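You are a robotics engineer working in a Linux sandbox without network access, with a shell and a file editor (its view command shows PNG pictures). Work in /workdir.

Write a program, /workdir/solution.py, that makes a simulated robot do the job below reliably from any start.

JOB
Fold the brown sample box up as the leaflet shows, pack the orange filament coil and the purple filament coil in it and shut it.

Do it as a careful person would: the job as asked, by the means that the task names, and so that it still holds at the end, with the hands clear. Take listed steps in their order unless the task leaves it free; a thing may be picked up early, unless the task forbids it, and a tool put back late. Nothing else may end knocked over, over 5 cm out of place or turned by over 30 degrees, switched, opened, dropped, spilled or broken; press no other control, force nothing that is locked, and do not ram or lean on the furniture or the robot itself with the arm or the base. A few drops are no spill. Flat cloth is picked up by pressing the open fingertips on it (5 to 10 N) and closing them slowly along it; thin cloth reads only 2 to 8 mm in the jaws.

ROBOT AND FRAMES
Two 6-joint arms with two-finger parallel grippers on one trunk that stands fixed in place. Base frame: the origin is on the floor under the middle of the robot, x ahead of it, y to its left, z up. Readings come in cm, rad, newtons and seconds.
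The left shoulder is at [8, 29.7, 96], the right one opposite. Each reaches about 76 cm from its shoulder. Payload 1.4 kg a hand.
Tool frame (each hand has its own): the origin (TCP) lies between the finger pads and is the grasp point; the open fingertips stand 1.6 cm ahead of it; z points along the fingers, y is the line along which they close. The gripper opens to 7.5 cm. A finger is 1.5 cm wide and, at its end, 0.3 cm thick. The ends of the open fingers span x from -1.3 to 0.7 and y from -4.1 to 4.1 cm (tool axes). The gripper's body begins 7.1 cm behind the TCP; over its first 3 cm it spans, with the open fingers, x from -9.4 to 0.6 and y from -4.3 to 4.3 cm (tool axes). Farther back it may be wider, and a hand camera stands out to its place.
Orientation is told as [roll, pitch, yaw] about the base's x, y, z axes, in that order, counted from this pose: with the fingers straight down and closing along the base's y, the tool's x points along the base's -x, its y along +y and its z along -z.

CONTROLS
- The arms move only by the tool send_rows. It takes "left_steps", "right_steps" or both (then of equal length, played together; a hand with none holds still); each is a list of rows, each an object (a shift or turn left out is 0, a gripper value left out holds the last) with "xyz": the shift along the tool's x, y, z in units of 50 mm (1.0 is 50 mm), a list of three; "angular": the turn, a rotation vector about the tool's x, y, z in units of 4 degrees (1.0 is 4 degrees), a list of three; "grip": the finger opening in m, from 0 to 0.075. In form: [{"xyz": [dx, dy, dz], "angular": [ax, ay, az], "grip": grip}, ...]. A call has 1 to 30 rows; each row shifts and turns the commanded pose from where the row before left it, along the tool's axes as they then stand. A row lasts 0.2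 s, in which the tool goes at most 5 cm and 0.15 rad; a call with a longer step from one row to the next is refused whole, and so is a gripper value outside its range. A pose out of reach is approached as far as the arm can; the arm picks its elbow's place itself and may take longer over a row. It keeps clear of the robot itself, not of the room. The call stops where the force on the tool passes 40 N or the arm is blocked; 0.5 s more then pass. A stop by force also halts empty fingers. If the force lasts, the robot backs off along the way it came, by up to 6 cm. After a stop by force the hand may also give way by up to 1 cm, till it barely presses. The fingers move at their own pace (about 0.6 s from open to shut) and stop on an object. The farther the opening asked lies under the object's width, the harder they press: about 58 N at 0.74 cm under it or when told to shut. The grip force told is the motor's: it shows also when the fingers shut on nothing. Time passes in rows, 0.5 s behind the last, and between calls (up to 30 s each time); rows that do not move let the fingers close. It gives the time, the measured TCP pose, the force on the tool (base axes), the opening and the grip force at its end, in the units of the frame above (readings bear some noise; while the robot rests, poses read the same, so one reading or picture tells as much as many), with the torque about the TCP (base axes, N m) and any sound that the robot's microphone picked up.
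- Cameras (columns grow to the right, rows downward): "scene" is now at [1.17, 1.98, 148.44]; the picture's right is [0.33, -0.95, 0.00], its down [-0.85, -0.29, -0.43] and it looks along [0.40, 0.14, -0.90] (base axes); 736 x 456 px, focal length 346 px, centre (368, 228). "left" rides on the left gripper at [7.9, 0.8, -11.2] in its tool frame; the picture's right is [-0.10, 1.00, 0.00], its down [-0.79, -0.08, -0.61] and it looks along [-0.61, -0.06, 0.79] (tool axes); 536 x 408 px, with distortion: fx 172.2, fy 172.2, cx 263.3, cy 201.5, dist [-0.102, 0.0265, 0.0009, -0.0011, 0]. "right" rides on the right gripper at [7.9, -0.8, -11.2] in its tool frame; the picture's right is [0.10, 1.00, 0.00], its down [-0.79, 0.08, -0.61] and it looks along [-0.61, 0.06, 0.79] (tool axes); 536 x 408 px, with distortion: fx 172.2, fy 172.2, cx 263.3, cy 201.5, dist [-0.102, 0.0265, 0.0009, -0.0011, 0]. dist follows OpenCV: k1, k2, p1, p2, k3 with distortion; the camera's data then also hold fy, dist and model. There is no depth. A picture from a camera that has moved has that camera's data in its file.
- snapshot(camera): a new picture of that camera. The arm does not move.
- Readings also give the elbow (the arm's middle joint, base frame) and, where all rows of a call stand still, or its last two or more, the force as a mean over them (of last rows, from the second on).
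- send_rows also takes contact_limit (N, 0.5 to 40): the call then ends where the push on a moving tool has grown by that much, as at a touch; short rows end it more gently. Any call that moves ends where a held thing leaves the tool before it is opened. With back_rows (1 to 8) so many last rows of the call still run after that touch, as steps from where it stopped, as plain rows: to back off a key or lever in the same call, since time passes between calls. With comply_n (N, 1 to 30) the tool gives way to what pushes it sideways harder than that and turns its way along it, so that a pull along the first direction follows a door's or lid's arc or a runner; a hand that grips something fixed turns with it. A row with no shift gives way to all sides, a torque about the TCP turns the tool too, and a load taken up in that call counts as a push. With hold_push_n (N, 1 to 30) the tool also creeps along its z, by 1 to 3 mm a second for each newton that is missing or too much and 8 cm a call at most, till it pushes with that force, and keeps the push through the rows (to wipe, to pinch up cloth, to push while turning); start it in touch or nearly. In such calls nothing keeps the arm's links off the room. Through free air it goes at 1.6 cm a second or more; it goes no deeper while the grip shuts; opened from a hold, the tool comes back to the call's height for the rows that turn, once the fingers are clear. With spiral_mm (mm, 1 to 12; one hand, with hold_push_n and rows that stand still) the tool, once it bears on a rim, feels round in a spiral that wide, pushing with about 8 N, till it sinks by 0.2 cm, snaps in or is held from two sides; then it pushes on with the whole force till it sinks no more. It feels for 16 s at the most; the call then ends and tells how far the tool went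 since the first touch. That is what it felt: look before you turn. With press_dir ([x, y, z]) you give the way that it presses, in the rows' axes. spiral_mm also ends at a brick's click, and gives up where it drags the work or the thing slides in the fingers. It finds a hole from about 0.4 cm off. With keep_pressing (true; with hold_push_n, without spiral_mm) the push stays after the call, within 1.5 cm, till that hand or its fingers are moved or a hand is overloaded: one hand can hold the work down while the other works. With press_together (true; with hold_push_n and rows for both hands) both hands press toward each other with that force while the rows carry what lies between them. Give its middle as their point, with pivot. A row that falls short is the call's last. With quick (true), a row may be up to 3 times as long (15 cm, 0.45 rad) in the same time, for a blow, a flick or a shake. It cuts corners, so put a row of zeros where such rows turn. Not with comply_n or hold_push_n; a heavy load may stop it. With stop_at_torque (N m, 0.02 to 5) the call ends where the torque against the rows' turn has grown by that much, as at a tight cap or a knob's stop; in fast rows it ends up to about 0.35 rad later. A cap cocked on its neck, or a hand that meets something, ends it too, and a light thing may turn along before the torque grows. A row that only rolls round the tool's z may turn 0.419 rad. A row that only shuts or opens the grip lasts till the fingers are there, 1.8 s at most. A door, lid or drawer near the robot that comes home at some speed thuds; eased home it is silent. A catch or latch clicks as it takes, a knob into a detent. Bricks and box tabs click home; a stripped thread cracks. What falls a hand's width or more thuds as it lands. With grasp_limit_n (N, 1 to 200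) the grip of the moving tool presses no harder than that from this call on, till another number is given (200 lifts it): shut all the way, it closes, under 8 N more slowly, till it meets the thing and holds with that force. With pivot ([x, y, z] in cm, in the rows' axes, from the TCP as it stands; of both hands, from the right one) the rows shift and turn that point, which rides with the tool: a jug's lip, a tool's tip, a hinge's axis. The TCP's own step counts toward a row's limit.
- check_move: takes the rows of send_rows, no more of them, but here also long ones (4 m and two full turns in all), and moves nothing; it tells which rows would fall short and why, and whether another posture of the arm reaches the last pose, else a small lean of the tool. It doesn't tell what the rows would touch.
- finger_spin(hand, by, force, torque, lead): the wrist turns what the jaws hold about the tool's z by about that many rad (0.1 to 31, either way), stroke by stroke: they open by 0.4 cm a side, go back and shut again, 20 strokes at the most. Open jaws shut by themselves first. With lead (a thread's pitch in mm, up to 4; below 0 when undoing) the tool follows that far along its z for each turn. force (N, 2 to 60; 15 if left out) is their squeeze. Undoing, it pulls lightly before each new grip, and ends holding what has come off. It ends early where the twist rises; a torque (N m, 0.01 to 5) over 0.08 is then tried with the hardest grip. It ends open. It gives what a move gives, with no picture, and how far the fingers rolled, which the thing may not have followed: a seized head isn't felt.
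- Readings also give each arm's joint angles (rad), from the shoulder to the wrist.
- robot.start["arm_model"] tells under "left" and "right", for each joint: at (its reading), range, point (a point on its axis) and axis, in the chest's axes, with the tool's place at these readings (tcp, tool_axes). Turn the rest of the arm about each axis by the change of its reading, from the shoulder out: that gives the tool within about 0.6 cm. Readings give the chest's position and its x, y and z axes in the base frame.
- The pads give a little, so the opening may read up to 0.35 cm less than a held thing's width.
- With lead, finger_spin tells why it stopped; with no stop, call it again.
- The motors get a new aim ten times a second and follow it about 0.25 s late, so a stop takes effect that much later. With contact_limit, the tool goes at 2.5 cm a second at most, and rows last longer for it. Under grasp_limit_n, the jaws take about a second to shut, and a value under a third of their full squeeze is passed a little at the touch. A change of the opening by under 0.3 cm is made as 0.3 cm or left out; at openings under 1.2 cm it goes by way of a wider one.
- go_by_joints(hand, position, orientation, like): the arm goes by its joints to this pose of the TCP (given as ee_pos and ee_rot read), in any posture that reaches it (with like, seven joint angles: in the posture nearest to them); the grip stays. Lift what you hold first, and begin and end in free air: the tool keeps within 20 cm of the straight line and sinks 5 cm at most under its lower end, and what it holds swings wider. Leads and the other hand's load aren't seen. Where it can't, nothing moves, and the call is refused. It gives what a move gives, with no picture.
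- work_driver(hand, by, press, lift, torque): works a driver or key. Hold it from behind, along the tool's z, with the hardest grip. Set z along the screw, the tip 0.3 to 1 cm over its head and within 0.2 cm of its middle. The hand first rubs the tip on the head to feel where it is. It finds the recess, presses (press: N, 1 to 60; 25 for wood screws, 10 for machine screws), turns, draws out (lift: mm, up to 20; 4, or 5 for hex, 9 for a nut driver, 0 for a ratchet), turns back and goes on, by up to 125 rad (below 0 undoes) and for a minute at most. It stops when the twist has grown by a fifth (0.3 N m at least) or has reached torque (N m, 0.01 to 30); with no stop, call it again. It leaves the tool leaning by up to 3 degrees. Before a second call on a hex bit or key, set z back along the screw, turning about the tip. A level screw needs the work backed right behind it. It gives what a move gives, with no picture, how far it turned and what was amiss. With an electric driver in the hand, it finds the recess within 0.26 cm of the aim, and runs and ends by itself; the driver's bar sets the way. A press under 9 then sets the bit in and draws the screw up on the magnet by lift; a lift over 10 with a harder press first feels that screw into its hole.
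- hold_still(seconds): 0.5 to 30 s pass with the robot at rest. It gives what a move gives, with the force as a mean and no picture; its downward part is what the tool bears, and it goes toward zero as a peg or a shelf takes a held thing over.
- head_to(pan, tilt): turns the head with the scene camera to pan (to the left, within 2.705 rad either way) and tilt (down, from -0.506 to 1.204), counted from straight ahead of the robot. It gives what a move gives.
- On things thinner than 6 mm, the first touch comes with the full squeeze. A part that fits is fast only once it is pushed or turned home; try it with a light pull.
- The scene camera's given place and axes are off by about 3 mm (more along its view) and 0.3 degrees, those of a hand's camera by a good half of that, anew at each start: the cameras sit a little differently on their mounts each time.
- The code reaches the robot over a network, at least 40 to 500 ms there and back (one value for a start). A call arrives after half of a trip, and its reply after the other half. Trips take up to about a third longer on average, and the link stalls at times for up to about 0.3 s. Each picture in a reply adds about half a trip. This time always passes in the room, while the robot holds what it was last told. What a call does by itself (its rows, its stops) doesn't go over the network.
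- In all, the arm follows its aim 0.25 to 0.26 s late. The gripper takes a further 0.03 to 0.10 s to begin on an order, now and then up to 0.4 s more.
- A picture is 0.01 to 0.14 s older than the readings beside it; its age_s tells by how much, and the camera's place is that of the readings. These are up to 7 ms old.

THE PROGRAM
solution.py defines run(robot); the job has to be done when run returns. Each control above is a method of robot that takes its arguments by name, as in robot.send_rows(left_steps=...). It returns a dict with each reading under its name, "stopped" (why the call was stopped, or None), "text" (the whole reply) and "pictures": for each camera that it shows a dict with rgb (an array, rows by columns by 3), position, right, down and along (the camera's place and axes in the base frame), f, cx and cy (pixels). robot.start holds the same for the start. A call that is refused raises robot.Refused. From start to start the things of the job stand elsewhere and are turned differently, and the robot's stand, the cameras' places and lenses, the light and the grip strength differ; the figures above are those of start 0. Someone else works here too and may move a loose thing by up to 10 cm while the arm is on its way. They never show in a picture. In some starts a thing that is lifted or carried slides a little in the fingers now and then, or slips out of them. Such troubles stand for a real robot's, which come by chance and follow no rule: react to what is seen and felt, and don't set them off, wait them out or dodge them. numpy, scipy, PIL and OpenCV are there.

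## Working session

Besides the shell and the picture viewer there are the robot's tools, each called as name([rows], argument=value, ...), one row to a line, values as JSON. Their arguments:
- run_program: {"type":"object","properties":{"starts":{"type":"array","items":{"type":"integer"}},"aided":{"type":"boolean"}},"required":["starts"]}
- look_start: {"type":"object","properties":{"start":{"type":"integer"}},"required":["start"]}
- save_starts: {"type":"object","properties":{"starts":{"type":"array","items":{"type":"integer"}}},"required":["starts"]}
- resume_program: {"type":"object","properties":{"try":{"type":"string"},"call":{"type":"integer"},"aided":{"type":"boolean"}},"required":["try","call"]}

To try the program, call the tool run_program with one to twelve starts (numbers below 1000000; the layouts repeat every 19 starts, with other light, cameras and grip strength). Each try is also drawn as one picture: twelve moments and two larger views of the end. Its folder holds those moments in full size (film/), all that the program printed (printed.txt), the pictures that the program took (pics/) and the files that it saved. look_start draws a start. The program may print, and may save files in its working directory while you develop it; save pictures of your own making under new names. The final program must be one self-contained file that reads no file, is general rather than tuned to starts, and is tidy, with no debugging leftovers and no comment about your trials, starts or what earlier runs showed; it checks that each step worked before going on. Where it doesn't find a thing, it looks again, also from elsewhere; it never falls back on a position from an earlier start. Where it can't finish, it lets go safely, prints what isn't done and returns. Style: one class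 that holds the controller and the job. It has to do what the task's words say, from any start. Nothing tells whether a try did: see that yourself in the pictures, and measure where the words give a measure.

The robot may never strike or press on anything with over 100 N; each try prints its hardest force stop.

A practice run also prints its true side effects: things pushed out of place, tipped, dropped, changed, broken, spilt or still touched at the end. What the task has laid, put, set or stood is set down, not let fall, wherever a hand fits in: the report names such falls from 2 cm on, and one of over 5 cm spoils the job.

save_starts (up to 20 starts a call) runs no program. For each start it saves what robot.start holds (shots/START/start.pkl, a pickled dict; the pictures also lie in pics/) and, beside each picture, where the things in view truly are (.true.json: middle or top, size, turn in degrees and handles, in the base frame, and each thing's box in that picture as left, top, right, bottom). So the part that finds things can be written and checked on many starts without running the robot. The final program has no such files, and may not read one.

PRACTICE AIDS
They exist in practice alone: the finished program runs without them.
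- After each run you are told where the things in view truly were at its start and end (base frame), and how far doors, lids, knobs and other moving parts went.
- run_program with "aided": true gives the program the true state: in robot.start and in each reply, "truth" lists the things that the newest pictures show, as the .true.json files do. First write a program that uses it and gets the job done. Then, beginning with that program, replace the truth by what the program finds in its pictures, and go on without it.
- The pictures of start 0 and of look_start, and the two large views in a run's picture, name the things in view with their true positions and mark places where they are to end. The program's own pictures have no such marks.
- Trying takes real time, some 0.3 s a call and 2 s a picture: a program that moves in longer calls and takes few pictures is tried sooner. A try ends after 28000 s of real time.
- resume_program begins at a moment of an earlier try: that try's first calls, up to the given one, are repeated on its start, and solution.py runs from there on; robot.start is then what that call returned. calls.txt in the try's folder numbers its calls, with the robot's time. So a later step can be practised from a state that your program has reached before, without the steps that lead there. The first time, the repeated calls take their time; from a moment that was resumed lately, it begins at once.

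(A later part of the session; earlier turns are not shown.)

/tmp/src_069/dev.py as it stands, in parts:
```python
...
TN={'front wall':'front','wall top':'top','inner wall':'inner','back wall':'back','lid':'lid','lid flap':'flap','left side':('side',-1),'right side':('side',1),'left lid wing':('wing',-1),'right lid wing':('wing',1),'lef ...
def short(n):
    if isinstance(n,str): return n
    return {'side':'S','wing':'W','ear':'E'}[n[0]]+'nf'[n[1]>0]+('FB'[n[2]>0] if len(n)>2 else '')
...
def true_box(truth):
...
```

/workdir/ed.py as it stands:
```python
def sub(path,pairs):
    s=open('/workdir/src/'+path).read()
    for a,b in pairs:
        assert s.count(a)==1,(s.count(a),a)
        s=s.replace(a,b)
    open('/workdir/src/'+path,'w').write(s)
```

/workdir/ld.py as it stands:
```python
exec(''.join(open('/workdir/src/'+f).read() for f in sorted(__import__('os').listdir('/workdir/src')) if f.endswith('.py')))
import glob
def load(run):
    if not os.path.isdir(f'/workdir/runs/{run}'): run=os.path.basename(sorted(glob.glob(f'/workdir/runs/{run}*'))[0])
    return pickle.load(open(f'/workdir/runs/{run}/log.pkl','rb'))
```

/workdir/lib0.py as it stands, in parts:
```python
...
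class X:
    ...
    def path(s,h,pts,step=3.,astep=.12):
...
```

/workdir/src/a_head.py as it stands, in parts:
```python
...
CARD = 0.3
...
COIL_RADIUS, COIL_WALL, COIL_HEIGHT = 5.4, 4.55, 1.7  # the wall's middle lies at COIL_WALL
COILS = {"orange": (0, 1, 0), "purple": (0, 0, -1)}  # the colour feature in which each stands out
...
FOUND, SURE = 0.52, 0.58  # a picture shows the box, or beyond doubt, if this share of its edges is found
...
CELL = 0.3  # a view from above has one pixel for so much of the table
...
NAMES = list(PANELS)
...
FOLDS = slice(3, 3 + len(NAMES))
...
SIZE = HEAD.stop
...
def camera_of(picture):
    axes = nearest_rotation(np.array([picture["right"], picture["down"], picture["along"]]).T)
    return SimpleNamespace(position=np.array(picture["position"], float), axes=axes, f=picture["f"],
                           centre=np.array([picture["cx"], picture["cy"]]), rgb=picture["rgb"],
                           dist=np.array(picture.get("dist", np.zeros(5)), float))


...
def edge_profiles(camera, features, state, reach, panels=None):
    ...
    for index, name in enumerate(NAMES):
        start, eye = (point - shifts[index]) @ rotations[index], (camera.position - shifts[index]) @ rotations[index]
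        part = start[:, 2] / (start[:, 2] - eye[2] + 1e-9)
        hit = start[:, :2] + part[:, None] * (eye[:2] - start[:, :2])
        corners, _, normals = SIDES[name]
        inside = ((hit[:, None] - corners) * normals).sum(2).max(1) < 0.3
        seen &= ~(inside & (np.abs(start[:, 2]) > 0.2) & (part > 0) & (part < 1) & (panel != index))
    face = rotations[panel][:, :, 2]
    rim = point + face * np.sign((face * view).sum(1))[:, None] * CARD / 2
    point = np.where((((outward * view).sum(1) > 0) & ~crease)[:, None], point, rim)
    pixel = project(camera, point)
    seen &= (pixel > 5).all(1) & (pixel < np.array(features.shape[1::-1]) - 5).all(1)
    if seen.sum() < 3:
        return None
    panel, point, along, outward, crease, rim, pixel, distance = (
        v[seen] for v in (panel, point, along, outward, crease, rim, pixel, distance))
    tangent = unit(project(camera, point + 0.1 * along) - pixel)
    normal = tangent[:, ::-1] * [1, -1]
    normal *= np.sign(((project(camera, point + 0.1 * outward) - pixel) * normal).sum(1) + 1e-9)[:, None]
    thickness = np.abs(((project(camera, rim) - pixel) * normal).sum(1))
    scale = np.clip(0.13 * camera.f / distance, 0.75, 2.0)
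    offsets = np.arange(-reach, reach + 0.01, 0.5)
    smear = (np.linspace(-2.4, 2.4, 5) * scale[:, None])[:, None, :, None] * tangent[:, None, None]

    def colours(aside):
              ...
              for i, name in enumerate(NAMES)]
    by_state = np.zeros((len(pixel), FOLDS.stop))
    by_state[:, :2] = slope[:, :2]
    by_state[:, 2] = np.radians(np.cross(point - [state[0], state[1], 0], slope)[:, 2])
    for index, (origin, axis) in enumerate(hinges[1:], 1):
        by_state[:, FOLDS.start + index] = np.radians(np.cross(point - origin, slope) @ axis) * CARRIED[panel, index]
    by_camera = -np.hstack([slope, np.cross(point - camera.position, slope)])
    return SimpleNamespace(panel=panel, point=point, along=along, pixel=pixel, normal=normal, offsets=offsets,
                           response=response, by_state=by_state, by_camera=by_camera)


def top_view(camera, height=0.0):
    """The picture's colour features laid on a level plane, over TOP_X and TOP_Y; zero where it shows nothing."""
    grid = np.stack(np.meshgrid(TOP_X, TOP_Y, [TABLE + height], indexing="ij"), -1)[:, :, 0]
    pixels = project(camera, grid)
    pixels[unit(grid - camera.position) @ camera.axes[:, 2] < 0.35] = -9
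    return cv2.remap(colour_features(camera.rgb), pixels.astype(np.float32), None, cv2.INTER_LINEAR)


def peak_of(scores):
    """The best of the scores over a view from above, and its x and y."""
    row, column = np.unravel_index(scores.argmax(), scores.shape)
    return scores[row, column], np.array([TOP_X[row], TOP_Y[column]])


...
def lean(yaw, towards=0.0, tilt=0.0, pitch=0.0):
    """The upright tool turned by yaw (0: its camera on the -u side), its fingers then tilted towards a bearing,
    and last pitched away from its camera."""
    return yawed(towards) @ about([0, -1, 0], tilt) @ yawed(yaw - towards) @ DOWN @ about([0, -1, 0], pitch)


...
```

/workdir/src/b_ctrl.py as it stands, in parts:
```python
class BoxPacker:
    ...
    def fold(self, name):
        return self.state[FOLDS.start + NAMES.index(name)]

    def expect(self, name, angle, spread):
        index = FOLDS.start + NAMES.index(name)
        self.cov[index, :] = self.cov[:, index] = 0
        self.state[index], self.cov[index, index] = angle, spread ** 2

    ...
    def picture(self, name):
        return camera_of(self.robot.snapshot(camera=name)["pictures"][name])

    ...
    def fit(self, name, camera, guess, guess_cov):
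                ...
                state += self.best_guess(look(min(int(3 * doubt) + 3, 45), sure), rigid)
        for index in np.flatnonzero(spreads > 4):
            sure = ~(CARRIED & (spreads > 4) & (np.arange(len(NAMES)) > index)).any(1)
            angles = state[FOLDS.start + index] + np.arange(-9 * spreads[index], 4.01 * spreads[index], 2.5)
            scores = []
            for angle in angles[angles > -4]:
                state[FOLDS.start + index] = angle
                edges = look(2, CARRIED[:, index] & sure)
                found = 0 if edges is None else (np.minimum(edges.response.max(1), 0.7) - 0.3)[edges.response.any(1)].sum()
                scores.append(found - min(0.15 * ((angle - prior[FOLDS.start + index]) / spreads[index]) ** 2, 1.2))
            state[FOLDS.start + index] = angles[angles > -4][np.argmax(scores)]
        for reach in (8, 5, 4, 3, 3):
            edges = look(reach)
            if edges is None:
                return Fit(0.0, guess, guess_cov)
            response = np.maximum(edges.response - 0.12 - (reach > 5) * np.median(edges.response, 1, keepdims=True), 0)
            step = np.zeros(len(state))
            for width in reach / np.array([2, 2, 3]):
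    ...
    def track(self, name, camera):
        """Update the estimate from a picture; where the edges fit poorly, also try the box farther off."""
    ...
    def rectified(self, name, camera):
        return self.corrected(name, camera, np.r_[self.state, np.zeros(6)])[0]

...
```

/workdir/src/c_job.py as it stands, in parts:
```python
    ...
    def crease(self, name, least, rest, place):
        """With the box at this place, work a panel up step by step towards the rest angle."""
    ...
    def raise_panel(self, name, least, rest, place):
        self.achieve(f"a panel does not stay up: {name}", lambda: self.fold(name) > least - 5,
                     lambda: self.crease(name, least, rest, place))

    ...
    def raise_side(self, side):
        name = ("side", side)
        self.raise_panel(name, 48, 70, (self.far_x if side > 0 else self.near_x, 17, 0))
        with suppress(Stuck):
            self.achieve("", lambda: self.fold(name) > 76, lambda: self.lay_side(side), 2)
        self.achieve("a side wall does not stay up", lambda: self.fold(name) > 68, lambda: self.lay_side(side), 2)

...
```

```bash
cd /workdir && printf 'def experiment(d):\n    d.work()\n' > exp_plain.py && cp exp.py exp_071.py && cp exp_plain.py exp.py && cp -r src src_071 && ls runs | sed 's/_.*//' | uniq -c | tail -n 8; du -sh runs; df -h /workdir | tail -n 1; grep -n "see left" runs/071_start717/trace.txt | sed -n 18,34p | cut -c1-220
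```

```text
      1 064
      6 065
      6 066
     10 067
     10 068
     10 069
     12 070
      6 071
11G	runs
/dev/vda        252G   13G   69G  15% /
92:#90 see left share 0.74 (1) est inner=42 Sf=68 (42.8,16.6,0.6) TRUE inner=38 Sf=68 | box(42.7,16.7,0)
105:#103 see left share 0.77 (1) est inner=42 Sf=81 EfF=-2 (42.9,16.9,1.4) TRUE inner=38 Sf=81 | box(42.6,16.8,0.5)
109:#105 see left share 0.86 (1) est inner=42 Sf=81 (42.7,16.9,1.4) TRUE inner=38 Sf=81 | box(42.6,16.8,0.5)
114:#110 see left share 0.86 (1) est inner=41 Sf=81 (42.8,16.7,0.6) TRUE inner=38 Sf=81 | box(42.9,16.8,0.4)
117:#113 see left share 0.88 (1) est inner=41 Sf=81 (42.8,16.7,0.7) TRUE inner=38 Sf=81 | box(42.9,16.8,0.4)
122:#118 see left share 0.87 (1) est inner=41 Sf=81 (42.9,16.7,0.3) TRUE inner=38 Sf=81 | box(43.0,16.8,0)
125:#121 see left share 0.88 (1) est inner=41 Sf=81 (42.9,16.8,0.4) TRUE inner=38 Sf=81 | box(43.0,16.8,0)
130:#126 see left share 0.88 (1) est inner=41 Sf=81 (43.0,16.8,0.4) TRUE inner=38 Sf=81 | box(43.0,16.8,0)
133:#129 see left share 0.87 (1) est inner=41 Sf=81 (43.0,16.8,0.5) TRUE inner=38 Sf=81 | box(43.0,16.8,0)
138:#134 see left share 0.88 (1) est inner=41 Sf=82 (43.0,16.8,0.4) TRUE inner=38 Sf=81 | box(43.0,16.8,0)
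142:#138 see left share 0.77 (1) est inner=41 Sf=82 (43.0,16.9,0.5) TRUE inner=38 Sf=81 | box(43.0,16.8,0)
146:#142 see left share 0.73 (1) est inner=41 Sn=17 Sf=81 (43.0,16.8,0.6) TRUE inner=38 Sn=20 Sf=81 | box(42.9,16.7,0)
150:#146 see left share 0.70 (1) est inner=41 Sn=33 Sf=81 (42.6,16.8,0.4) TRUE inner=38 Sn=33 Sf=80 | box(42.7,16.8,0)
155:#152 see left share 0.74 (1) est inner=41 Sn=69 Sf=81 (43.1,17.9,0.3) TRUE inner=38 Sn=69 Sf=80 | box(43.2,17.6,-0.5)
157:#154 see left share 0.75 (1) est inner=41 Sn=89 Sf=81 (43.3,17.9,0.2) TRUE inner=38 Sn=69 Sf=80 | box(43.2,17.6,-0.5)
174:#165 see left share 0.61 (1) est inner=41 Sn=89 Sf=81 (39.8,16.6,0.5) TRUE inner=38 Sn=69 Sf=80 | box(39.6,16.5,0.2)
179:#170 see left share 0.78 (1) est inner=41 Sn=89 Sf=81 EfB=83 (39.3,16.5,0.8) TRUE inner=37 Sn=69 Sf=81 EfB=82 | box(39.5,16.4,0.4)
```

```bash
cd /workdir && mkdir -p cache && cat > mkcache.py <<'E'
from ld import *
for run in sorted(sum([glob.glob(f'/workdir/runs/{p}*') for p in sys.argv[1:]],[])):
    out=f'/workdir/cache/{os.path.basename(run)}.pkl'
    if os.path.exists(out) or not os.path.exists(run+'/log.pkl'): continue
    log=pickle.load(open(run+'/log.pkl','rb')); items=[]; now=None; T={}
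    for e in log:
        r=e['reply']
        if 'left_joint angles' in r and e['call']!='snapshot': now={k:r[k] for k in('left_joint angles','right_joint angles')}
        if e['call']=='snapshot' and r.get('pictures') and 'truth' in r:
            name=e['kw']['camera']; sp=np.sqrt(np.diag(e['cov'])[FOLDS])
            if name=='scene' or not (sp>4).any() or len(e['state'])!=SIZE: continue
            tr={TN.get(t['name'][17:],t['name']):t.get('now') for t in r['truth']}
            pic={k:v for k,v in r['pictures'][name].items()}
            items.append(dict(n=e['n'],name=name,pic=pic,state=e['state'],cov=e['cov'],now=now,truth=tr,tb=true_box(r['truth'])))
    pickle.dump(dict(arms=log[0]['arms'],items=items),open(out,'wb')); print(out,len(items),flush=True)
E
python3 mkcache.py 068 069 070 071 | tail -n 3; du -sh cache
cat > ev.py <<'E'
import sys
SRC=sys.argv[1]; tag=sys.argv[2]; part=int(sys.argv[3])
exec(''.join(open(f'/workdir/{SRC}/'+f).read() for f in ('a_head.py','b_ctrl.py','c_job.py','dev.py')))
import glob
cv2.setNumThreads(1)
res=[]
for f in sorted(glob.glob('/workdir/cache/*.pkl'))[part::2]:
    c=pickle.load(open(f,'rb')); b=BoxPacker.__new__(BoxPacker); b.arms=c['arms']
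    for it in c['items']:
        b.now=it['now']; b.state=it['state'].copy(); b.cov=it['cov'].copy(); sp=np.sqrt(np.diag(b.cov)[FOLDS])
        ok=b.track(it['name'],camera_of(it['pic']))
        for i in np.flatnonzero(sp>4):
            t=it['truth'].get(NAMES[i])
            if t is not None: res.append((os.path.basename(f)[:-4],it['n'],short(NAMES[i]),it['state'][3+i],sp[i],b.state[3+i],t,ok))
pickle.dump(res,open(f'/workdir/v/ev_{tag}_{part}.pkl','wb'))
E
cat > evs.py <<'E'
import pickle,sys,numpy as np
for tag in sys.argv[1:]:
    res=sum([pickle.load(open(f'v/ev_{tag}_{p}.pkl','rb')) for p in(0,1)],[])
    err=np.array([r[5]-r[6] for r in res]); print(tag,len(res),'>5:',(abs(err)>5).sum(),'>8:',(abs(err)>8).sum(),'>12:',(abs(err)>12).sum(),'notok',sum(not r[7] for r in res))
    for r in res:
        if abs(r[5]-r[6])>8: print('  ',r[0],r[1],r[2],'prior %.0f±%.0f est %.0f true %.0f'%r[3:7],'' if r[7] else 'NOT FOUND')
E
time (python3 ev.py src_071 old 0 & python3 ev.py src_071 old 1; wait); python3 evs.py old
```

```text
/workdir/cache/071_start738.pkl 41
/workdir/cache/071_start758.pkl 39
/workdir/cache/071_start791.pkl 39
944M	cache
old 1532 >5: 115 >8: 52 >12: 24 notok 22
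   068_start1 359 lid prior 80±4 est 79 true 87 
   068_start12 349 lid prior 80±4 est 78 true 87 
   068_start12 357 flap prior 94±6 est 95 true 86 
   068_start2 248 Wn prior 10±8 est 13 true 21 
   068_start6 401 flap prior 95±6 est 95 true 86 
   069_start223 189 EfF prior 44±6 est 44 true 1 
   069_start223 193 EfF prior 44±5 est 35 true 1 
   069_start223 200 EfF prior 43±5 est 42 true 1 
   069_start223 204 EfF prior 42±4 est 34 true 1 
   069_start223 211 EfF prior 43±6 est 42 true 1 
   069_start223 215 EfF prior 42±5 est 33 true 1 
   069_start262 405 lid prior 80±4 est 75 true 94 
   069_start262 405 flap prior 95±6 est 95 true 86 
   069_start293 283 Wf prior 96±10 est 96 true 86 NOT FOUND
   069_start293 284 Wf prior 106±12 est 106 true 86 NOT FOUND
   069_start293 316 Wf prior 90±10 est 90 true 47 NOT FOUND
   069_start293 322 Wf prior 90±10 est 58 true 24 
   069_start293 327 Wf prior 96±10 est 66 true 23 
   069_start293 329 Wf prior 66±5 est 60 true 23 
   069_start293 336 Wf prior 90±10 est 61 true 23 
   069_start293 341 Wf prior 96±10 est 74 true 23 
   069_start293 343 Wf prior 74±5 est 71 true 23 
   069_start323 390 lid prior 80±4 est 78 true 86 
   069_start370 292 Wn prior 25±8 est 22 true 35 
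   069_start370 296 Wn prior 32±8 est 34 true 46 
   070_start526 420 lid prior 80±4 est 76 true 86 
   070_start568 378 flap prior 95±6 est 95 true 86 
   070_start590 271 Wf prior 10±12 est 14 true 23 
   070_start669 407 flap prior 95±5 est 95 true 87 
   071_start717 154 Sn prior 69±5 est 89 true 69 
   071_start733 485 flap prior 95±6 est 95 true 86 
   071_start758 276 Wn prior 21±8 est 21 true 29 
   068_start18 149 EfF prior 77±8 est 85 true 76 
   068_start3 371 lid prior 80±4 est 82 true 41 
   068_start3 371 flap prior 95±6 est 94 true 84 
   068_start3 379 lid prior 80±4 est 79 true 41 
   068_start3 379 flap prior 95±6 est 96 true 84 
   068_start7 367 flap prior 95±6 est 95 true 86 
   069_start269 376 lid prior 80±4 est 78 true 90 
   069_start346 295 Wf prior 10±12 est 14 true 22 
   069_start385 270 Wn prior 21±8 est 17 true 30 
   069_start385 274 Wn prior 27±8 est 20 true 37 
   070_start502 284 Wn prior 83±12 est 83 true 72 NOT FOUND
   070_start502 378 flap prior 95±6 est 95 true 87 
   070_start572 370 lid prior 80±4 est 76 true 88 
   070_start572 378 flap prior 95±6 est 95 true 86 NOT FOUND
   070_start694 387 lid prior 80±4 est 76 true 88 
   070_start694 395 flap prior 95±5 est 95 true 86 
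   071_start724 385 flap prior 95±6 est 95 true 86 NOT FOUND
   071_start738 480 flap prior 94±5 est 95 true 86 
   071_start791 462 lid prior 80±4 est 80 true 88 
   071_start791 470 flap prior 95±5 est 95 true 86 
real	4m38.781s
user	9m12.041s
sys	0m0.978s
```

```bash
cd /workdir && python3 - <<'E'
from ed import sub
sub('a_head.py',[("""    panel, point, along, outward, crease, rim, pixel, distance = (
        v[seen] for v in (panel, point, along, outward, crease, rim, pixel, distance))
""","""    panel, point, along, outward, crease, rim, pixel, distance, facing = (
        v[seen] for v in (panel, point, along, outward, crease, rim, pixel, distance, facing))
"""),
("""    rim = point + face * np.sign((face * view).sum(1))[:, None] * CARD / 2
""","""    facing = (face * view).sum(1)
    rim = point + face * np.sign(facing)[:, None] * CARD / 2
"""),
("""                           response=response, by_state=by_state, by_camera=by_camera)
""","""                           response=response, by_state=by_state, by_camera=by_camera, crease=crease, facing=facing)
"""),
("""def top_view(camera, height=0.0):
""",'''def panel_match(edges, index):
    """How well a panel and what it carries lie on the picture. Seen edge-on, it would match its own crease."""
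    distinct = np.where(edges.crease & (edges.panel == index), 1, np.minimum(np.abs(edges.facing) / 0.1, 1))
    return (distinct * (np.minimum(edges.response.max(1), 0.7) - 0.3))[edges.response.any(1)].sum()


def top_view(camera, height=0.0):
''')])
sub('b_ctrl.py',[("""                found = 0 if edges is None else (np.minimum(edges.response.max(1), 0.7) - 0.3)[edges.response.any(1)].sum()
""","""                found = 0 if edges is None else panel_match(edges, index)
""")])
E
time (python3 ev.py src new 0 & python3 ev.py src new 1; wait); python3 - <<'E'
import pickle,numpy as np
o,n=[sum([pickle.load(open(f'v/ev_{t}_{p}.pkl','rb')) for p in(0,1)],[]) for t in('old','new')]
for a,b in zip(o,n):
    if abs(a[5]-b[5])>2.5: print(a[:3],'prior %.0f old %.0f new %.0f true %.0f'%(a[3],a[5],b[5],a[6]))
E
python3 evs.py new | head -n 1
```

```text
('068_start2', 102, 'Sn') prior 80 old 84 new 81 true 84
('069_start262', 156, 'EnB') prior 83 old 85 new 82 true 82
('069_start262', 324, 'Wn') prior 96 old 98 new 95 true 99
('069_start370', 166, 'EnF') prior 78 old 73 new 76 true 79
('070_start526', 346, 'Wn') prior 90 old 98 new 90 true 90
('070_start568', 370, 'lid') prior 80 old 81 new 77 true 83
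('070_start627', 194, 'EfF') prior 77 old 76 new 84 true 77
('070_start669', 100, 'Sf') prior 80 old 80 new 89 true 81
('071_start717', 154, 'Sn') prior 69 old 89 new 69 true 69
('071_start717', 199, 'EnF') prior 78 old 74 new 78 true 78
('068_start11', 131, 'EnB') prior 83 old 86 new 84 true 83
('068_start11', 137, 'EnF') prior 78 old 74 new 78 true 78
('068_start18', 149, 'EfF') prior 77 old 85 new 76 true 76
('068_start3', 371, 'lid') prior 80 old 82 new 49 true 41
('068_start3', 371, 'flap') prior 95 old 94 new 83 true 84
('069_start241', 178, 'EnB') prior 83 old 88 new 84 true 84
('069_start241', 184, 'EnF') prior 78 old 75 new 79 true 79
('069_start241', 353, 'Wn') prior 90 old 91 new 80 true 92
('070_start615', 152, 'EnF') prior 78 old 73 new 77 true 78
('070_start694', 387, 'lid') prior 80 old 76 new 81 true 88
('071_start724', 284, 'Wn') prior 90 old 98 new 90 true 91
('071_start738', 172, 'EnF') prior 78 old 74 new 97 true 79
new 1532 >5: 113 >8: 49 >12: 22 notok 22
real	4m37.147s
user	9m8.283s
sys	0m0.941s
```

```bash
cd /workdir && python3 - <<'E'
from ed import sub
sub('a_head.py',[("np.minimum(np.abs(edges.facing) / 0.1, 1))","np.clip(np.abs(edges.facing) / 0.1, 0.55, 1))")])
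E
cat > evd.py <<'E'
import pickle,sys,numpy as np
o,n=[sum([pickle.load(open(f'v/ev_{t}_{p}.pkl','rb')) for p in(0,1)],[]) for t in sys.argv[1:3]]
for a,b in zip(o,n):
    if abs(a[5]-b[5])>2.5: print(a[:3],'prior %.0f old %.0f new %.0f true %.0f'%(a[3],a[5],b[5],a[6]))
E
(python3 ev.py src half 0 & python3 ev.py src half 1; wait); python3 evd.py old half; python3 evs.py half | head -n 1; python3 tr.py 071_start717 100 135 t | cut -c1-200
```

```text
('068_start2', 102, 'Sn') prior 80 old 84 new 81 true 84
('069_start262', 156, 'EnB') prior 83 old 85 new 82 true 82
('069_start262', 324, 'Wn') prior 96 old 98 new 95 true 99
('069_start262', 405, 'lid') prior 80 old 75 new 80 true 94
('070_start526', 346, 'Wn') prior 90 old 98 new 90 true 90
('070_start568', 370, 'lid') prior 80 old 81 new 77 true 83
('070_start627', 194, 'EfF') prior 77 old 76 new 84 true 77
('071_start717', 154, 'Sn') prior 69 old 89 new 69 true 69
('068_start11', 131, 'EnB') prior 83 old 86 new 84 true 83
('068_start18', 149, 'EfF') prior 77 old 85 new 76 true 76
('068_start3', 371, 'lid') prior 80 old 82 new 49 true 41
('068_start3', 371, 'flap') prior 95 old 94 new 83 true 84
('069_start241', 178, 'EnB') prior 83 old 88 new 84 true 84
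('069_start241', 353, 'Wn') prior 90 old 91 new 80 true 92
('070_start694', 387, 'lid') prior 80 old 76 new 81 true 88
('071_start724', 284, 'Wn') prior 90 old 98 new 90 true 91
half 1532 >5: 113 >8: 48 >12: 22 notok 23
#101 L(9.1,4.0,10.0) d(-0.3,0.3,-0.6) F(0,0,-2) g0.0 Sf=81 EfF=0 EfB=0
#102 R(-2.5,-31.0,13.9) d(-0.3,-0.1,-0.3) F(6,1,0) g0.0
#103 see l 0.77 err(0.3,0.1,0.9)
DONE 103  |
DONE 103 a side wall does not stay up |
#104 L(-2.7,11.0,9.0) d(0,0.2,-0.2) F(5,1,-1) g0.0 R(-3.2,-11.0,9.0) d(0,0.1,0.1) F(-6,-4,1) g0.0
#105 see l 0.86 err(0.1,0.1,0.9)
#106 see r 0.85 err(0.0,0.1,0.7)
#107 L(-2.6,11.0,0.3) d(-0.2,0.3,-0.2) F(3,-2,10) g0.0 R(-3.1,-11.0,0.3) d(0,-0.2,0) F(-1,0,9) g0.0
#108 L(-2.6,11.0,0.3) d(-1.6,0,-0.1) F(-9,-2,12) g0.0 R(-3.1,-11.0,0.3) d(-0.3,-0.1,0.1) F(-12,-4,11) g0.0
#109 L(-2.6,11.0,9.0) d(0,0,0) F(-1,0,-2) g0.0 R(-3.1,-11.0,9.0) d(-0.4,0.2,-0.4) F(0,-1,-2) g0.0
#110 see l 0.86 err(-0.1,-0.1,0.2)
#111 R(-10.8,-41.5,13.9) d(-0.2,0,0) F(5,2,0) g0.0
#112 L(-2.7,11.0,9.0) d(0.1,0.1,-0.2) F(5,2,-1) g0.0 R(-3.2,-11.2,8.8) d(-0.1,0.3,0.1) F(-5,-4,0) g0.0
#113 see l 0.88 err(-0.1,-0.1,0.3)
#114 see r 0.85 err(-0.1,0.0,0.4)
#115 L(-2.7,11.0,0.3) d(-0.3,0.3,-0.1) F(3,-1,10) g0.0 R(-2.9,-11.0,0.3) d(-0.3,0.1,0.1) F(0,1,9) g0.0
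#116 L(-2.7,11.0,0.3) d(-1.5,0.1,-0.1) F(-9,-1,12) g0.0 R(-2.9,-11.0,0.3) d(-0.4,0.2,0.2) F(-12,-4,10) g0.0
#117 L(-2.7,11.0,9.0) d(0,0,0) F(0,0,-2) g0.0 R(-2.9,-11.0,9.0) d(-0.4,0.4,-0.3) F(0,-1,-3) g0.0
#118 see l 0.87 err(-0.1,-0.1,0.3)
#119 R(-10.8,-41.5,13.9) d(-0.4,0,-0.1) F(4,1,0) g0.0
#120 L(-2.9,11.0,9.0) d(0.2,0.1,-0.2) F(5,2,0) g0.0 R(-3.3,-11.2,8.8) d(-0.4,-0.1,-0.2) F(-5,-4,0) g0.0
#121 see l 0.88 err(-0.1,0.0,0.4)
#122 see r 0.85 err(-0.1,0.0,0.4)
#123 L(-2.9,11.0,0.3) d(-0.3,0.3,-0.2) F(3,-2,10) g0.0 R(-3.0,-11.0,0.3) d(-0.4,0.1,0) F(-1,1,9) g0.0
#124 L(-2.9,11.0,0.3) d(-1.6,0.1,-0.1) F(-9,-2,13) g0.0 R(-3.0,-11.0,0.3) d(-0.5,0.2,0.1) F(-12,-4,10) g0.0
#125 L(-2.9,11.0,9.0) d(-0.1,0,0.1) F(0,0,-3) g0.0 R(-3.0,-11.0,9.0) d(-0.5,0.2,-0.4) F(0,0,-2) g0.0
#126 see l 0.88 err(0.0,0.0,0.4)
#127 R(-10.9,-41.6,13.9) d(-0.4,0.1,0.1) F(5,1,0) g0.0
#128 L(-2.9,11.0,9.0) d(0.3,0.1,-0.1) F(5,2,-1) g0.0 R(-3.3,-11.2,8.8) d(-0.3,0,-0.2) F(-6,-4,0) g0.0
#129 see l 0.87 err(0.0,0.0,0.5)
#130 see r 0.85 err(0.0,0.1,0.5)
#131 L(-2.9,11.0,0.3) d(-0.3,0.3,-0.2) F(3,-1,8) g0.0 R(-3.1,-11.0,0.3) d(-0.3,0.1,0) F(2,2,9) g0.0
#132 L(-2.9,11.0,0.3) d(-1.5,0.1,-0.1) F(-9,-1,13) g0.0 R(-3.1,-11.0,0.3) d(-0.5,0.3,0.2) F(-11,-4,10) g0.0
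#133 L(-2.9,11.0,9.0) d(0,0,0) F(-0,0,-2) g0.0 R(-3.1,-11.0,9.0) d(-0.4,0.3,-0.5) F(-1,1,-2) g0.0
#134 see l 0.88 err(0.0,0.0,0.4)
#135 R(-10.9,-41.6,13.9) d(-0.4,0,0) F(5,2,-1) g0.0
```

```bash
cd /workdir && for r in 069_start223 069_start241 069_start262 070_start489 070_start526 070_start547 071_start717; do echo == $r; python3 - $r <<'E'
import sys,re
L=open(f'/workdir/runs/{sys.argv[1]}/trace.txt').read().split('\n')
prev=None
for i,l in enumerate(L):
    m=re.match(r'#(\d+) t=\S+ (L\(\S+,11.0,0.3\).*R\(\S+,-11.0,0.3\).*?g0.0) .*box(\(\S+\))',l)
    if m:
        if prev and int(m[1])==prev[0]+1: print(m[1],m[2],prev[1],'->',m[3])
        prev=(int(m[1]),m[3])
E
done; python3 - <<'E'
import pickle
log=pickle.load(open('/workdir/runs/071_start717/log.pkl','rb'))
e=[e for e in log if e['n']==108][0]; print(e['extra']['table'],e['extra']['near_x'],e['extra']['far_x'])
for t in e['reply']['truth']:
    if not t['name'].startswith('brown sample box '): print(t['name'],t.get('centre'),t.get('size'),t.get('yaw'))
E
```

```text
== 069_start223
33 L(-2.8,11.0,0.3) d(-1.0,1.0,-0.5) F(-1,-4,12) g0.0 R(-5.0,-11.0,0.3) d(0.2,-0.2,0.6) F(6,-4,10) g0.0 (48.1,17.4,24.5) -> (41.6,18.9,4.0)
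63 L(-1.9,11.0,0.3) d(-0.8,-0.1,0) F(3,7,8) g0.0 R(-1.8,-11.0,0.3) d(0.3,-0.4,0) F(4,6,6) g0.0 (42.7,21.1,-0.7) -> (42.2,17.1,2.2)
105 L(-2.8,11.0,0.3) d(0,0.3,-0.1) F(-9,0,12) g0.0 R(-2.7,-11.0,0.3) d(1.3,-0.2,0.1) F(-8,-3,8) g0.0 (42.8,16.6,-0.7) -> (45.2,16.7,1.0)
== 069_start241
42 L(1.0,11.0,0.3) d(0.2,-0.1,0.1) F(-8,-5,12) g0.0 R(-5.0,-11.0,0.3) d(-1.0,0.7,0.1) F(7,2,4) g0.0 (44.6,17.2,29.7) -> (43.1,17.8,7.1)
50 L(-1.8,11.0,0.3) d(0,0.4,0) F(-5,-8,14) g0.0 R(-4.6,-11.0,0.3) d(-0.8,-0.1,0.1) F(7,0,4) g0.0 (43.2,17.8,7.4) -> (42.2,18.5,1.7)
120 L(-2.3,11.0,0.3) d(0,0.2,0.1) F(-9,2,14) g0.0 R(-2.8,-11.0,0.3) d(0.9,-0.6,-0.1) F(-8,-3,10) g0.0 (42.5,17.4,1.8) -> (45.5,17.2,2.4)
== 069_start262
33 L(-5.0,11.0,0.3) d(-0.5,0.4,0) F(5,-2,9) g0.0 R(-5.0,-11.0,0.3) d(-0.8,-0.5,0.1) F(7,0,8) g0.0 (54.2,13.9,18.4) -> (42.3,18.5,2.1)
60 L(-2.7,11.0,0.3) d(-0.6,-0.1,0.1) F(3,6,9) g0.0 R(-2.5,-11.0,0.3) d(-0.2,-0.7,-0.2) F(3,6,8) g0.0 (42.5,21.0,-0.5) -> (41.7,17.4,1.4)
99 L(-2.2,11.0,0.3) d(0.1,0.3,0.1) F(-9,0,12) g0.0 R(-3.2,-11.0,0.3) d(1.3,-0.8,-0.1) F(-8,-4,10) g0.0 (42.2,17.1,3.1) -> (46.8,17.2,2.6)
== 070_start489
33 L(-3.2,11.0,0.3) d(-0.3,1.3,-0.4) F(-2,-5,12) g0.0 R(-5.0,-11.0,0.3) d(1.1,-0.3,1.1) F(7,-4,11) g0.0 (48.2,17.8,24.9) -> (45.2,20.5,14.4)
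41 L(-1.9,11.0,0.3) d(-1.0,-0.6,-0.3) F(-3,2,8) g0.0 R(-5.0,-11.0,0.3) d(0.4,-0.3,0.8) F(7,0,9) g0.0 (45.2,20.6,14.5) -> (42.6,18.5,4.8)
49 L(-1.4,11.0,0.3) d(0,0.3,-0.3) F(-8,-3,9) g0.0 R(-3.8,-11.0,0.3) d(-0.2,0.2,0.6) F(8,1,7) g0.0 (42.7,18.6,5.0) -> (42.5,18.5,0.7)
76 L(-2.3,11.0,0.3) d(-0.7,-0.2,0) F(3,7,8) g0.0 R(-2.2,-11.0,0.3) d(0.5,-0.1,0.3) F(2,6,6) g0.0 (42.7,20.9,-2.4) -> (42.1,17.3,0.7)
115 L(-2.8,11.0,0.3) d(0,0.5,-0.1) F(-8,-1,12) g0.0 R(-2.9,-11.0,0.3) d(1.1,-0.1,0.4) F(-9,-3,9) g0.0 (42.8,16.5,-1.4) -> (44.9,16.8,0.2)
== 070_start526
41 L(1.1,11.0,0.3) d(0.2,-0.2,0.1) F(-8,-6,12) g0.0 R(-5.0,-11.0,0.3) d(-1.0,0.2,0) F(7,2,5) g0.0 (44.7,16.7,29.4) -> (43.1,17.0,7.4)
49 L(-1.5,11.0,0.3) d(0.1,0.3,0) F(-5,-7,12) g0.0 R(-4.5,-11.0,0.3) d(-1.1,0.1,0) F(7,0,7) g0.0 (43.2,17.0,7.4) -> (42.4,18.0,2.2)
118 L(-2.2,11.0,0.3) d(-0.7,0.3,0.2) F(-9,2,13) g0.0 R(-2.9,-11.0,0.3) d(1.0,-0.8,-0.1) F(-8,-3,6) g0.0 (42.6,16.7,1.8) -> (45.7,16.5,1.9)
== 070_start547
33 L(-5.0,11.0,0.3) d(-0.5,0.6,-0.1) F(6,-1,9) g0.0 R(-5.0,-11.0,0.3) d(-0.2,-0.5,0.2) F(7,-2,8) g0.0 (54.2,13.9,18.4) -> (42.4,18.8,2.6)
92 L(-2.9,11.0,0.3) d(0.5,0.4,0) F(-8,1,11) g0.0 R(-3.2,-11.0,0.3) d(1.1,-0.5,0.1) F(-9,-3,9) g0.0 (42.7,17.7,1.5) -> (47.5,17.7,1.2)
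== 071_start717
33 L(-3.5,11.0,0.3) d(-0.7,1.1,-0.5) F(-2,-4,10) g0.0 R(-5.0,-11.0,0.3) d(0.2,-0.4,0.6) F(7,-2,10) g0.0 (48.2,18.0,24.9) -> (43.6,20.1,9.8)
41 L(-1.8,11.0,0.3) d(-0.9,-0.4,-0.4) F(-4,2,8) g0.0 R(-5.0,-11.0,0.3) d(-0.2,-0.3,0.2) F(7,1,7) g0.0 (43.6,20.1,9.9) -> (42.0,18.6,3.3)
68 L(-1.9,11.0,0.3) d(-0.8,0.1,0) F(3,7,9) g0.0 R(-1.9,-11.0,0.3) d(0.6,-0.2,0.1) F(3,6,8) g0.0 (42.0,21.7,-0.7) -> (41.8,17.6,1.4)
108 L(-2.6,11.0,0.3) d(-1.6,0,-0.1) F(-9,-2,12) g0.0 R(-3.1,-11.0,0.3) d(-0.3,-0.1,0.1) F(-12,-4,11) g0.0 (42.6,16.8,0.7) -> (42.9,16.8,0.7)
116 L(-2.7,11.0,0.3) d(-1.5,0.1,-0.1) F(-9,-1,12) g0.0 R(-2.9,-11.0,0.3) d(-0.4,0.2,0.2) F(-12,-4,10) g0.0 (42.9,16.8,0.5) -> (43.0,16.8,0)
124 L(-2.9,11.0,0.3) d(-1.6,0.1,-0.1) F(-9,-2,13) g0.0 R(-3.0,-11.0,0.3) d(-0.5,0.2,0.1) F(-12,-4,10) g0.0 (43.0,16.8,0) -> (43.0,16.8,0)
132 L(-2.9,11.0,0.3) d(-1.5,0.1,-0.1) F(-9,-1,13) g0.0 R(-3.1,-11.0,0.3) d(-0.5,0.3,0.2) F(-11,-4,10) g0.0 (43.0,16.8,0) -> (43.0,16.8,0)
277 L(2.0,11.0,0.3) d(0.6,0.3,0) F(-5,4,10) g0.0 R(0,-11.0,0.3) d(0.7,0.1,-0.3) F(3,9,4) g0.0 (37.8,20.0,8.3) -> (41.3,11.4,4.2)
285 L(-0.3,11.0,0.3) d(-0.5,0,-0.1) F(-4,6,14) g0.0 R(-2.1,-11.0,0.3) d(0.7,-0.3,-0.3) F(5,7,3) g0.0 (41.3,13.4,3.3) -> (40.6,9.0,3.1)
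338 L(1.5,11.0,0.3) d(0.1,0.1,0) F(-6,5,13) g0.0 R(-1.2,-11.0,0.3) d(0.6,0.1,-0.3) F(3,7,4) g0.0 (39.7,23.6,6.7) -> (41.2,12.6,6.4)
346 L(0.2,11.0,0.3) d(0,0,0) F(-3,5,12) g0.0 R(-2.5,-11.0,0.3) d(0.8,-0.3,-0.3) F(5,8,4) g0.0 (41.1,14.6,5.6) -> (41.1,9.2,4.0)
399 L(-0.2,11.0,0.3) d(-0.7,0,0.1) F(-1,4,9) g0.0 R(-2.4,-11.0,0.3) d(0.9,0.2,-0.2) F(4,8,4) g0.0 (41.6,24.7,6.2) -> (40.7,13.6,4.5)
407 L(0.4,11.0,0.3) d(-0.1,-0.1,0) F(-3,7,14) g0.0 R(-1.5,-11.0,0.3) d(1.1,0,-0.2) F(4,8,4) g0.0 (40.7,15.4,3.8) -> (40.7,8.9,2.4)
namespace(near=np.float64(31.500000000000046), right=np.float64(-33.400000000000205), far=np.float64(72.00000000000014)) 44.50000000000004 42.0
brown sample box [42.9, 16.8, 74.1] [15.3, 16.3, 0.3] 1.0
orange filament coil [49.0, -22.6, 74.8] [10.8, 10.8, 1.7] -69.0
purple filament coil [65.2, -22.0, 74.8] [10.8, 10.8, 1.7] 128.0
```

```bash
cd /workdir && python3 - <<'E'
from ed import sub
sub('c_job.py',[("""        self.raise_panel(name, 48, 70, (self.far_x if side > 0 else self.near_x, 17, 0))
""","""        self.raise_panel(name, 48, 70, (self.far_x if side > 0 else self.near_x, 17, 0))
        if self.fold(name) > 74:  # it cannot stand so steep before it has been laid over
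            self.expect(name, 74, 5)
""")])
E
tail -n 22 runs/071_start758/trace.txt | cut -c1-170; cat > t9.py <<'E'
from ld import *
log=load('071_start758'); b=BoxPacker.__new__(BoxPacker); b.arms=log[0]['arms']; ims=[]
for e in log:
    r=e['reply']
    if e['call']!='snapshot' and 'left_joint angles' in r: b.now=r
    if e['call']=='snapshot' and e['n']>log[-1]['n']-22:
        name=e['kw']['camera']; b.state=e['state']; cam=b.rectified(name,camera_of(r['pictures'][name]))
        print(e['n'],name,[(t['name'][:6],t['centre'],t['tilt']) for t in r['truth'] if 'coil' in t['name']])
        ims.append(cv2.resize(cam.rgb[...,::-1],(736,456)))
        for base in(0,1,2,3,4):
            view = top_view(cam, base + COIL_HEIGHT / 2); colour='orange'
            tint = view @ np.float32(COILS[colour])
            tint = np.clip(tint - (np.median(tint[tint > 0.3]) if colour == "orange" and (tint > 0.3).any() else 0), 0, 2)
            radius = np.hypot(*np.mgrid[-24:25, -24:25]) * CELL
            inside, wall, outside = (cv2.filter2D(tint, -1, np.float32(band / band.sum()), borderType=cv2.BORDER_CONSTANT) for band in (radius < 3.2, np.abs(radius - COIL_WALL) < 0.85, np.abs(radius - 6.5) < 0.6))
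            print('   ',base,peak_of(cv2.GaussianBlur(wall - np.maximum(inside, outside), (0, 0), 1)))
cv2.imwrite('v/lean.jpg',np.vstack([np.hstack(ims[:2]),np.hstack(ims[-2:])]))
E
python3 t9.py
```

```text
#320 coil orange (40.8,-21.4) true ([40.9, -21.3, 74.8], 0)
#320 coil purple (67.5,-19.3) true ([67.4, -19.3, 74.8], 0)
#321 t=685 R(4.2,-32.2,9.0) d(0.1,0.1,-0.3) F(-4,-1,1) g5.5 front=90 top=88 inner=91 back=32 flap=66 Sn=90 Wn=87 EnF=90? EnB=100 Sf=90 Wf=91 EfF=90? EfB=95 | box(37.8,6.4
#323 t=687 R(3.9,-32.5,0.3) d(0.1,0.1,-0.1) F(0,0,4) g5.5 front=90 top=88 inner=91 back=32 flap=66 Sn=90 Wn=87 EnF=90? EnB=100 Sf=90 Wf=91 EfF=90? EfB=95 | box(37.8,6.4,0
#324 t=691 R(3.9,-32.5,0.3) d(0.2,0,-0.3) F(-2,0,4) g1.6 front=90 top=88 inner=91 back=32 flap=66 Sn=90 Wn=87 EnF=90? EnB=100 Sf=90 Wf=91 EfF=90? EfB=95 | box(37.8,6.4,0)
#325 t=692 R(3.9,-32.5,2.5) d(-0.2,-0.1,-0.4) F(1,0,-3) g1.6 front=90 top=88 inner=91 back=32 flap=66 Sn=90 Wn=87 EnF=90? EnB=100 Sf=90 Wf=91 EfF=90? EfB=95 | box(37.8,6.
#325 coil orange (40.5,-21.7) true ([40.4, -21.7, 76.9], 2)
#326 t=693 R(3.9,-32.5,10.5) d(0.1,0,-0.3) F(0,1,-3) g1.6 front=90 top=88 inner=91 back=32 flap=66 Sn=90 Wn=87 EnF=90? EnB=100 Sf=90 Wf=91 EfF=90? EfB=95 | box(37.8,6.4,0
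SCENARIO drop (0, -6)
#327 t=696 R(-0.1,-10.5,10.0) d(-0.1,0.1,-0.1) F(-4,-5,0) g1.6 front=90 top=88 inner=91 back=32 flap=66 Sn=90 Wn=87 EnF=90? EnB=100 Sf=90 Wf=91 EfF=90? EfB=95 | box(37.8,
#328 t=699 R(-0.1,-10.5,10.0) d(0,0.1,0) F(0,0,1) g4.0 front=90 top=88 inner=91 back=31 flap=66 Sn=90 Wn=87 EnF=90? EnB=100 Sf=90 Wf=91 EfF=90? EfB=95 | box(37.8,6.4,0)
#329 t=702 R(-0.1,-10.5,10.0) d(0,0.1,0) F(0,0,1) g0.0 front=90 top=88 inner=91 back=31 flap=66 Sn=90 Wn=87 EnF=90? EnB=100 Sf=90 Wf=91 EfF=90? EfB=95 | box(37.8,6.4,0)
#330 t=705 R(3.9,-32.5,12.0) d(-0.3,-0.1,-0.3) F(-6,-1,-1) g0.0 front=90 top=88 inner=91 back=31 flap=66 Sn=90 Wn=87 EnF=90? EnB=100 Sf=90 Wf=91 EfF=90? EfB=95 | box(37.8
#331 t=708 R(0,-4.1,11.5) d(-0.5,-0.2,0.1) F(-6,-7,-1) g0.0 front=90 top=88 inner=91 back=31 flap=66 Sn=90 Wn=87 EnF=90? EnB=100 Sf=90 Wf=91 EfF=90? EfB=95 | box(37.8,6.4
#332 t=710 R(0,-4.1,15.5) d(0.1,0.2,-0.3) F(0,-1,-3) g0.0 front=90 top=88 inner=91 back=31 flap=66 Sn=90 Wn=87 EnF=90? EnB=100 Sf=90 Wf=91 EfF=90? EfB=95 | box(37.8,6.4,0
#333 t=714 R(-10.8,-46.4,20.0) d(0.3,-0.2,0.1) F(4,-1,2) g0.0 front=90 top=88 inner=91 back=31 flap=66 Sn=90 Wn=87 EnF=90? EnB=100 Sf=90 Wf=91 EfF=90? EfB=95 | box(37.8,6
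#335 t=716 L(-10.8,39.5,20.0) d(0,-0.1,0) F(3,1,2) g0.0 front=90 top=88 inner=91 back=31 flap=66 Sn=90 Wn=87 EnF=90? EnB=100 Sf=90? Wf=91 EfF=90? EfB=95 | box(37.8,6.4,0)
#338 t=718 L(-10.8,39.6,20.0) d(0,0.1,0.1) F(2,2,1) g0.0 front=90 top=88 inner=91 back=31 flap=66 Sn=90 Wn=87 EnF=90? EnB=100 Sf=90? Wf=91 EfF=90? EfB=95 | box(37.8,6.4,0
#341 t=721 L(-10.8,39.6,20.0) d(0,0.1,0.1) F(2,0,1) g0.0 front=90 top=88 inner=91 back=31 flap=66 Sn=90 Wn=87 EnF=90? EnB=100 Sf=90? Wf=91 EfF=90? EfB=95 | box(37.8,6.4,0
STUCK 341 a coil cannot be found
#342 t=722 L(-10.8,39.6,20.0) d(0,0.1,0.1) F(2,0,1) g0.0 R(-10.7,-46.4,20.0) d(0.3,-0.3,0.1) F(3,0,2) g0.0 front=90 top=88 inner=91 back=31 flap=66 Sn=90 Wn=87 EnF=90? En
END 342 722.1
322 right [('orange', [40.9, -21.3, 74.8], 0), ('purple', [67.4, -19.3, 74.8], 0)]
    0 (np.float32(1.3195003), array([ 40.5, -21.7]))
    1 (np.float32(1.0615584), array([ 40.2, -22. ]))
    2 (np.float32(0.6915871), array([ 39.6, -22.3]))
    3 (np.float32(0.29321924), array([ 39. , -22.6]))
    4 (np.float32(0.2210737), array([ 36. , -16.6]))
334 scene [('orange', [37.4, 1.4, 78.5], 49), ('purple', [67.4, -19.3, 74.8], 0)]
    0 (np.float32(0.29320902), array([36.9, -4.6]))
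    1 (np.float32(0.29292858), array([36.3, -4.6]))
    2 (np.float32(0.29550287), array([35.7, -4.3]))
    3 (np.float32(0.29645115), array([35.1, -4.3]))
    4 (np.float32(0.29439723), array([34.5, -4.3]))
337 scene [('orange', [37.4, 1.4, 78.5], 49), ('purple', [67.4, -19.3, 74.8], 0)]
    0 (np.float32(0.41187933), array([39.6,  0.8]))
    1 (np.float32(0.3655689), array([39. ,  0.8]))
    2 (np.float32(0.32736462), array([38.4,  0.5]))
    3 (np.float32(0.30227613), array([38.4,  2.3]))
    4 (np.float32(0.29528844), array([34.2, -4.3]))
340 scene [('orange', [37.4, 1.4, 78.5], 49), ('purple', [67.4, -19.3, 74.8], 0)]
    0 (np.float32(0.3003565), array([36.9, -4.3]))
    1 (np.float32(0.30398762), array([36.3, -4.3]))
    2 (np.float32(0.30427137), array([35.7, -4.3]))
    3 (np.float32(0.30585414), array([35.4, -4.3]))
    4 (np.float32(0.3054931), array([34.8, -4.3]))
```

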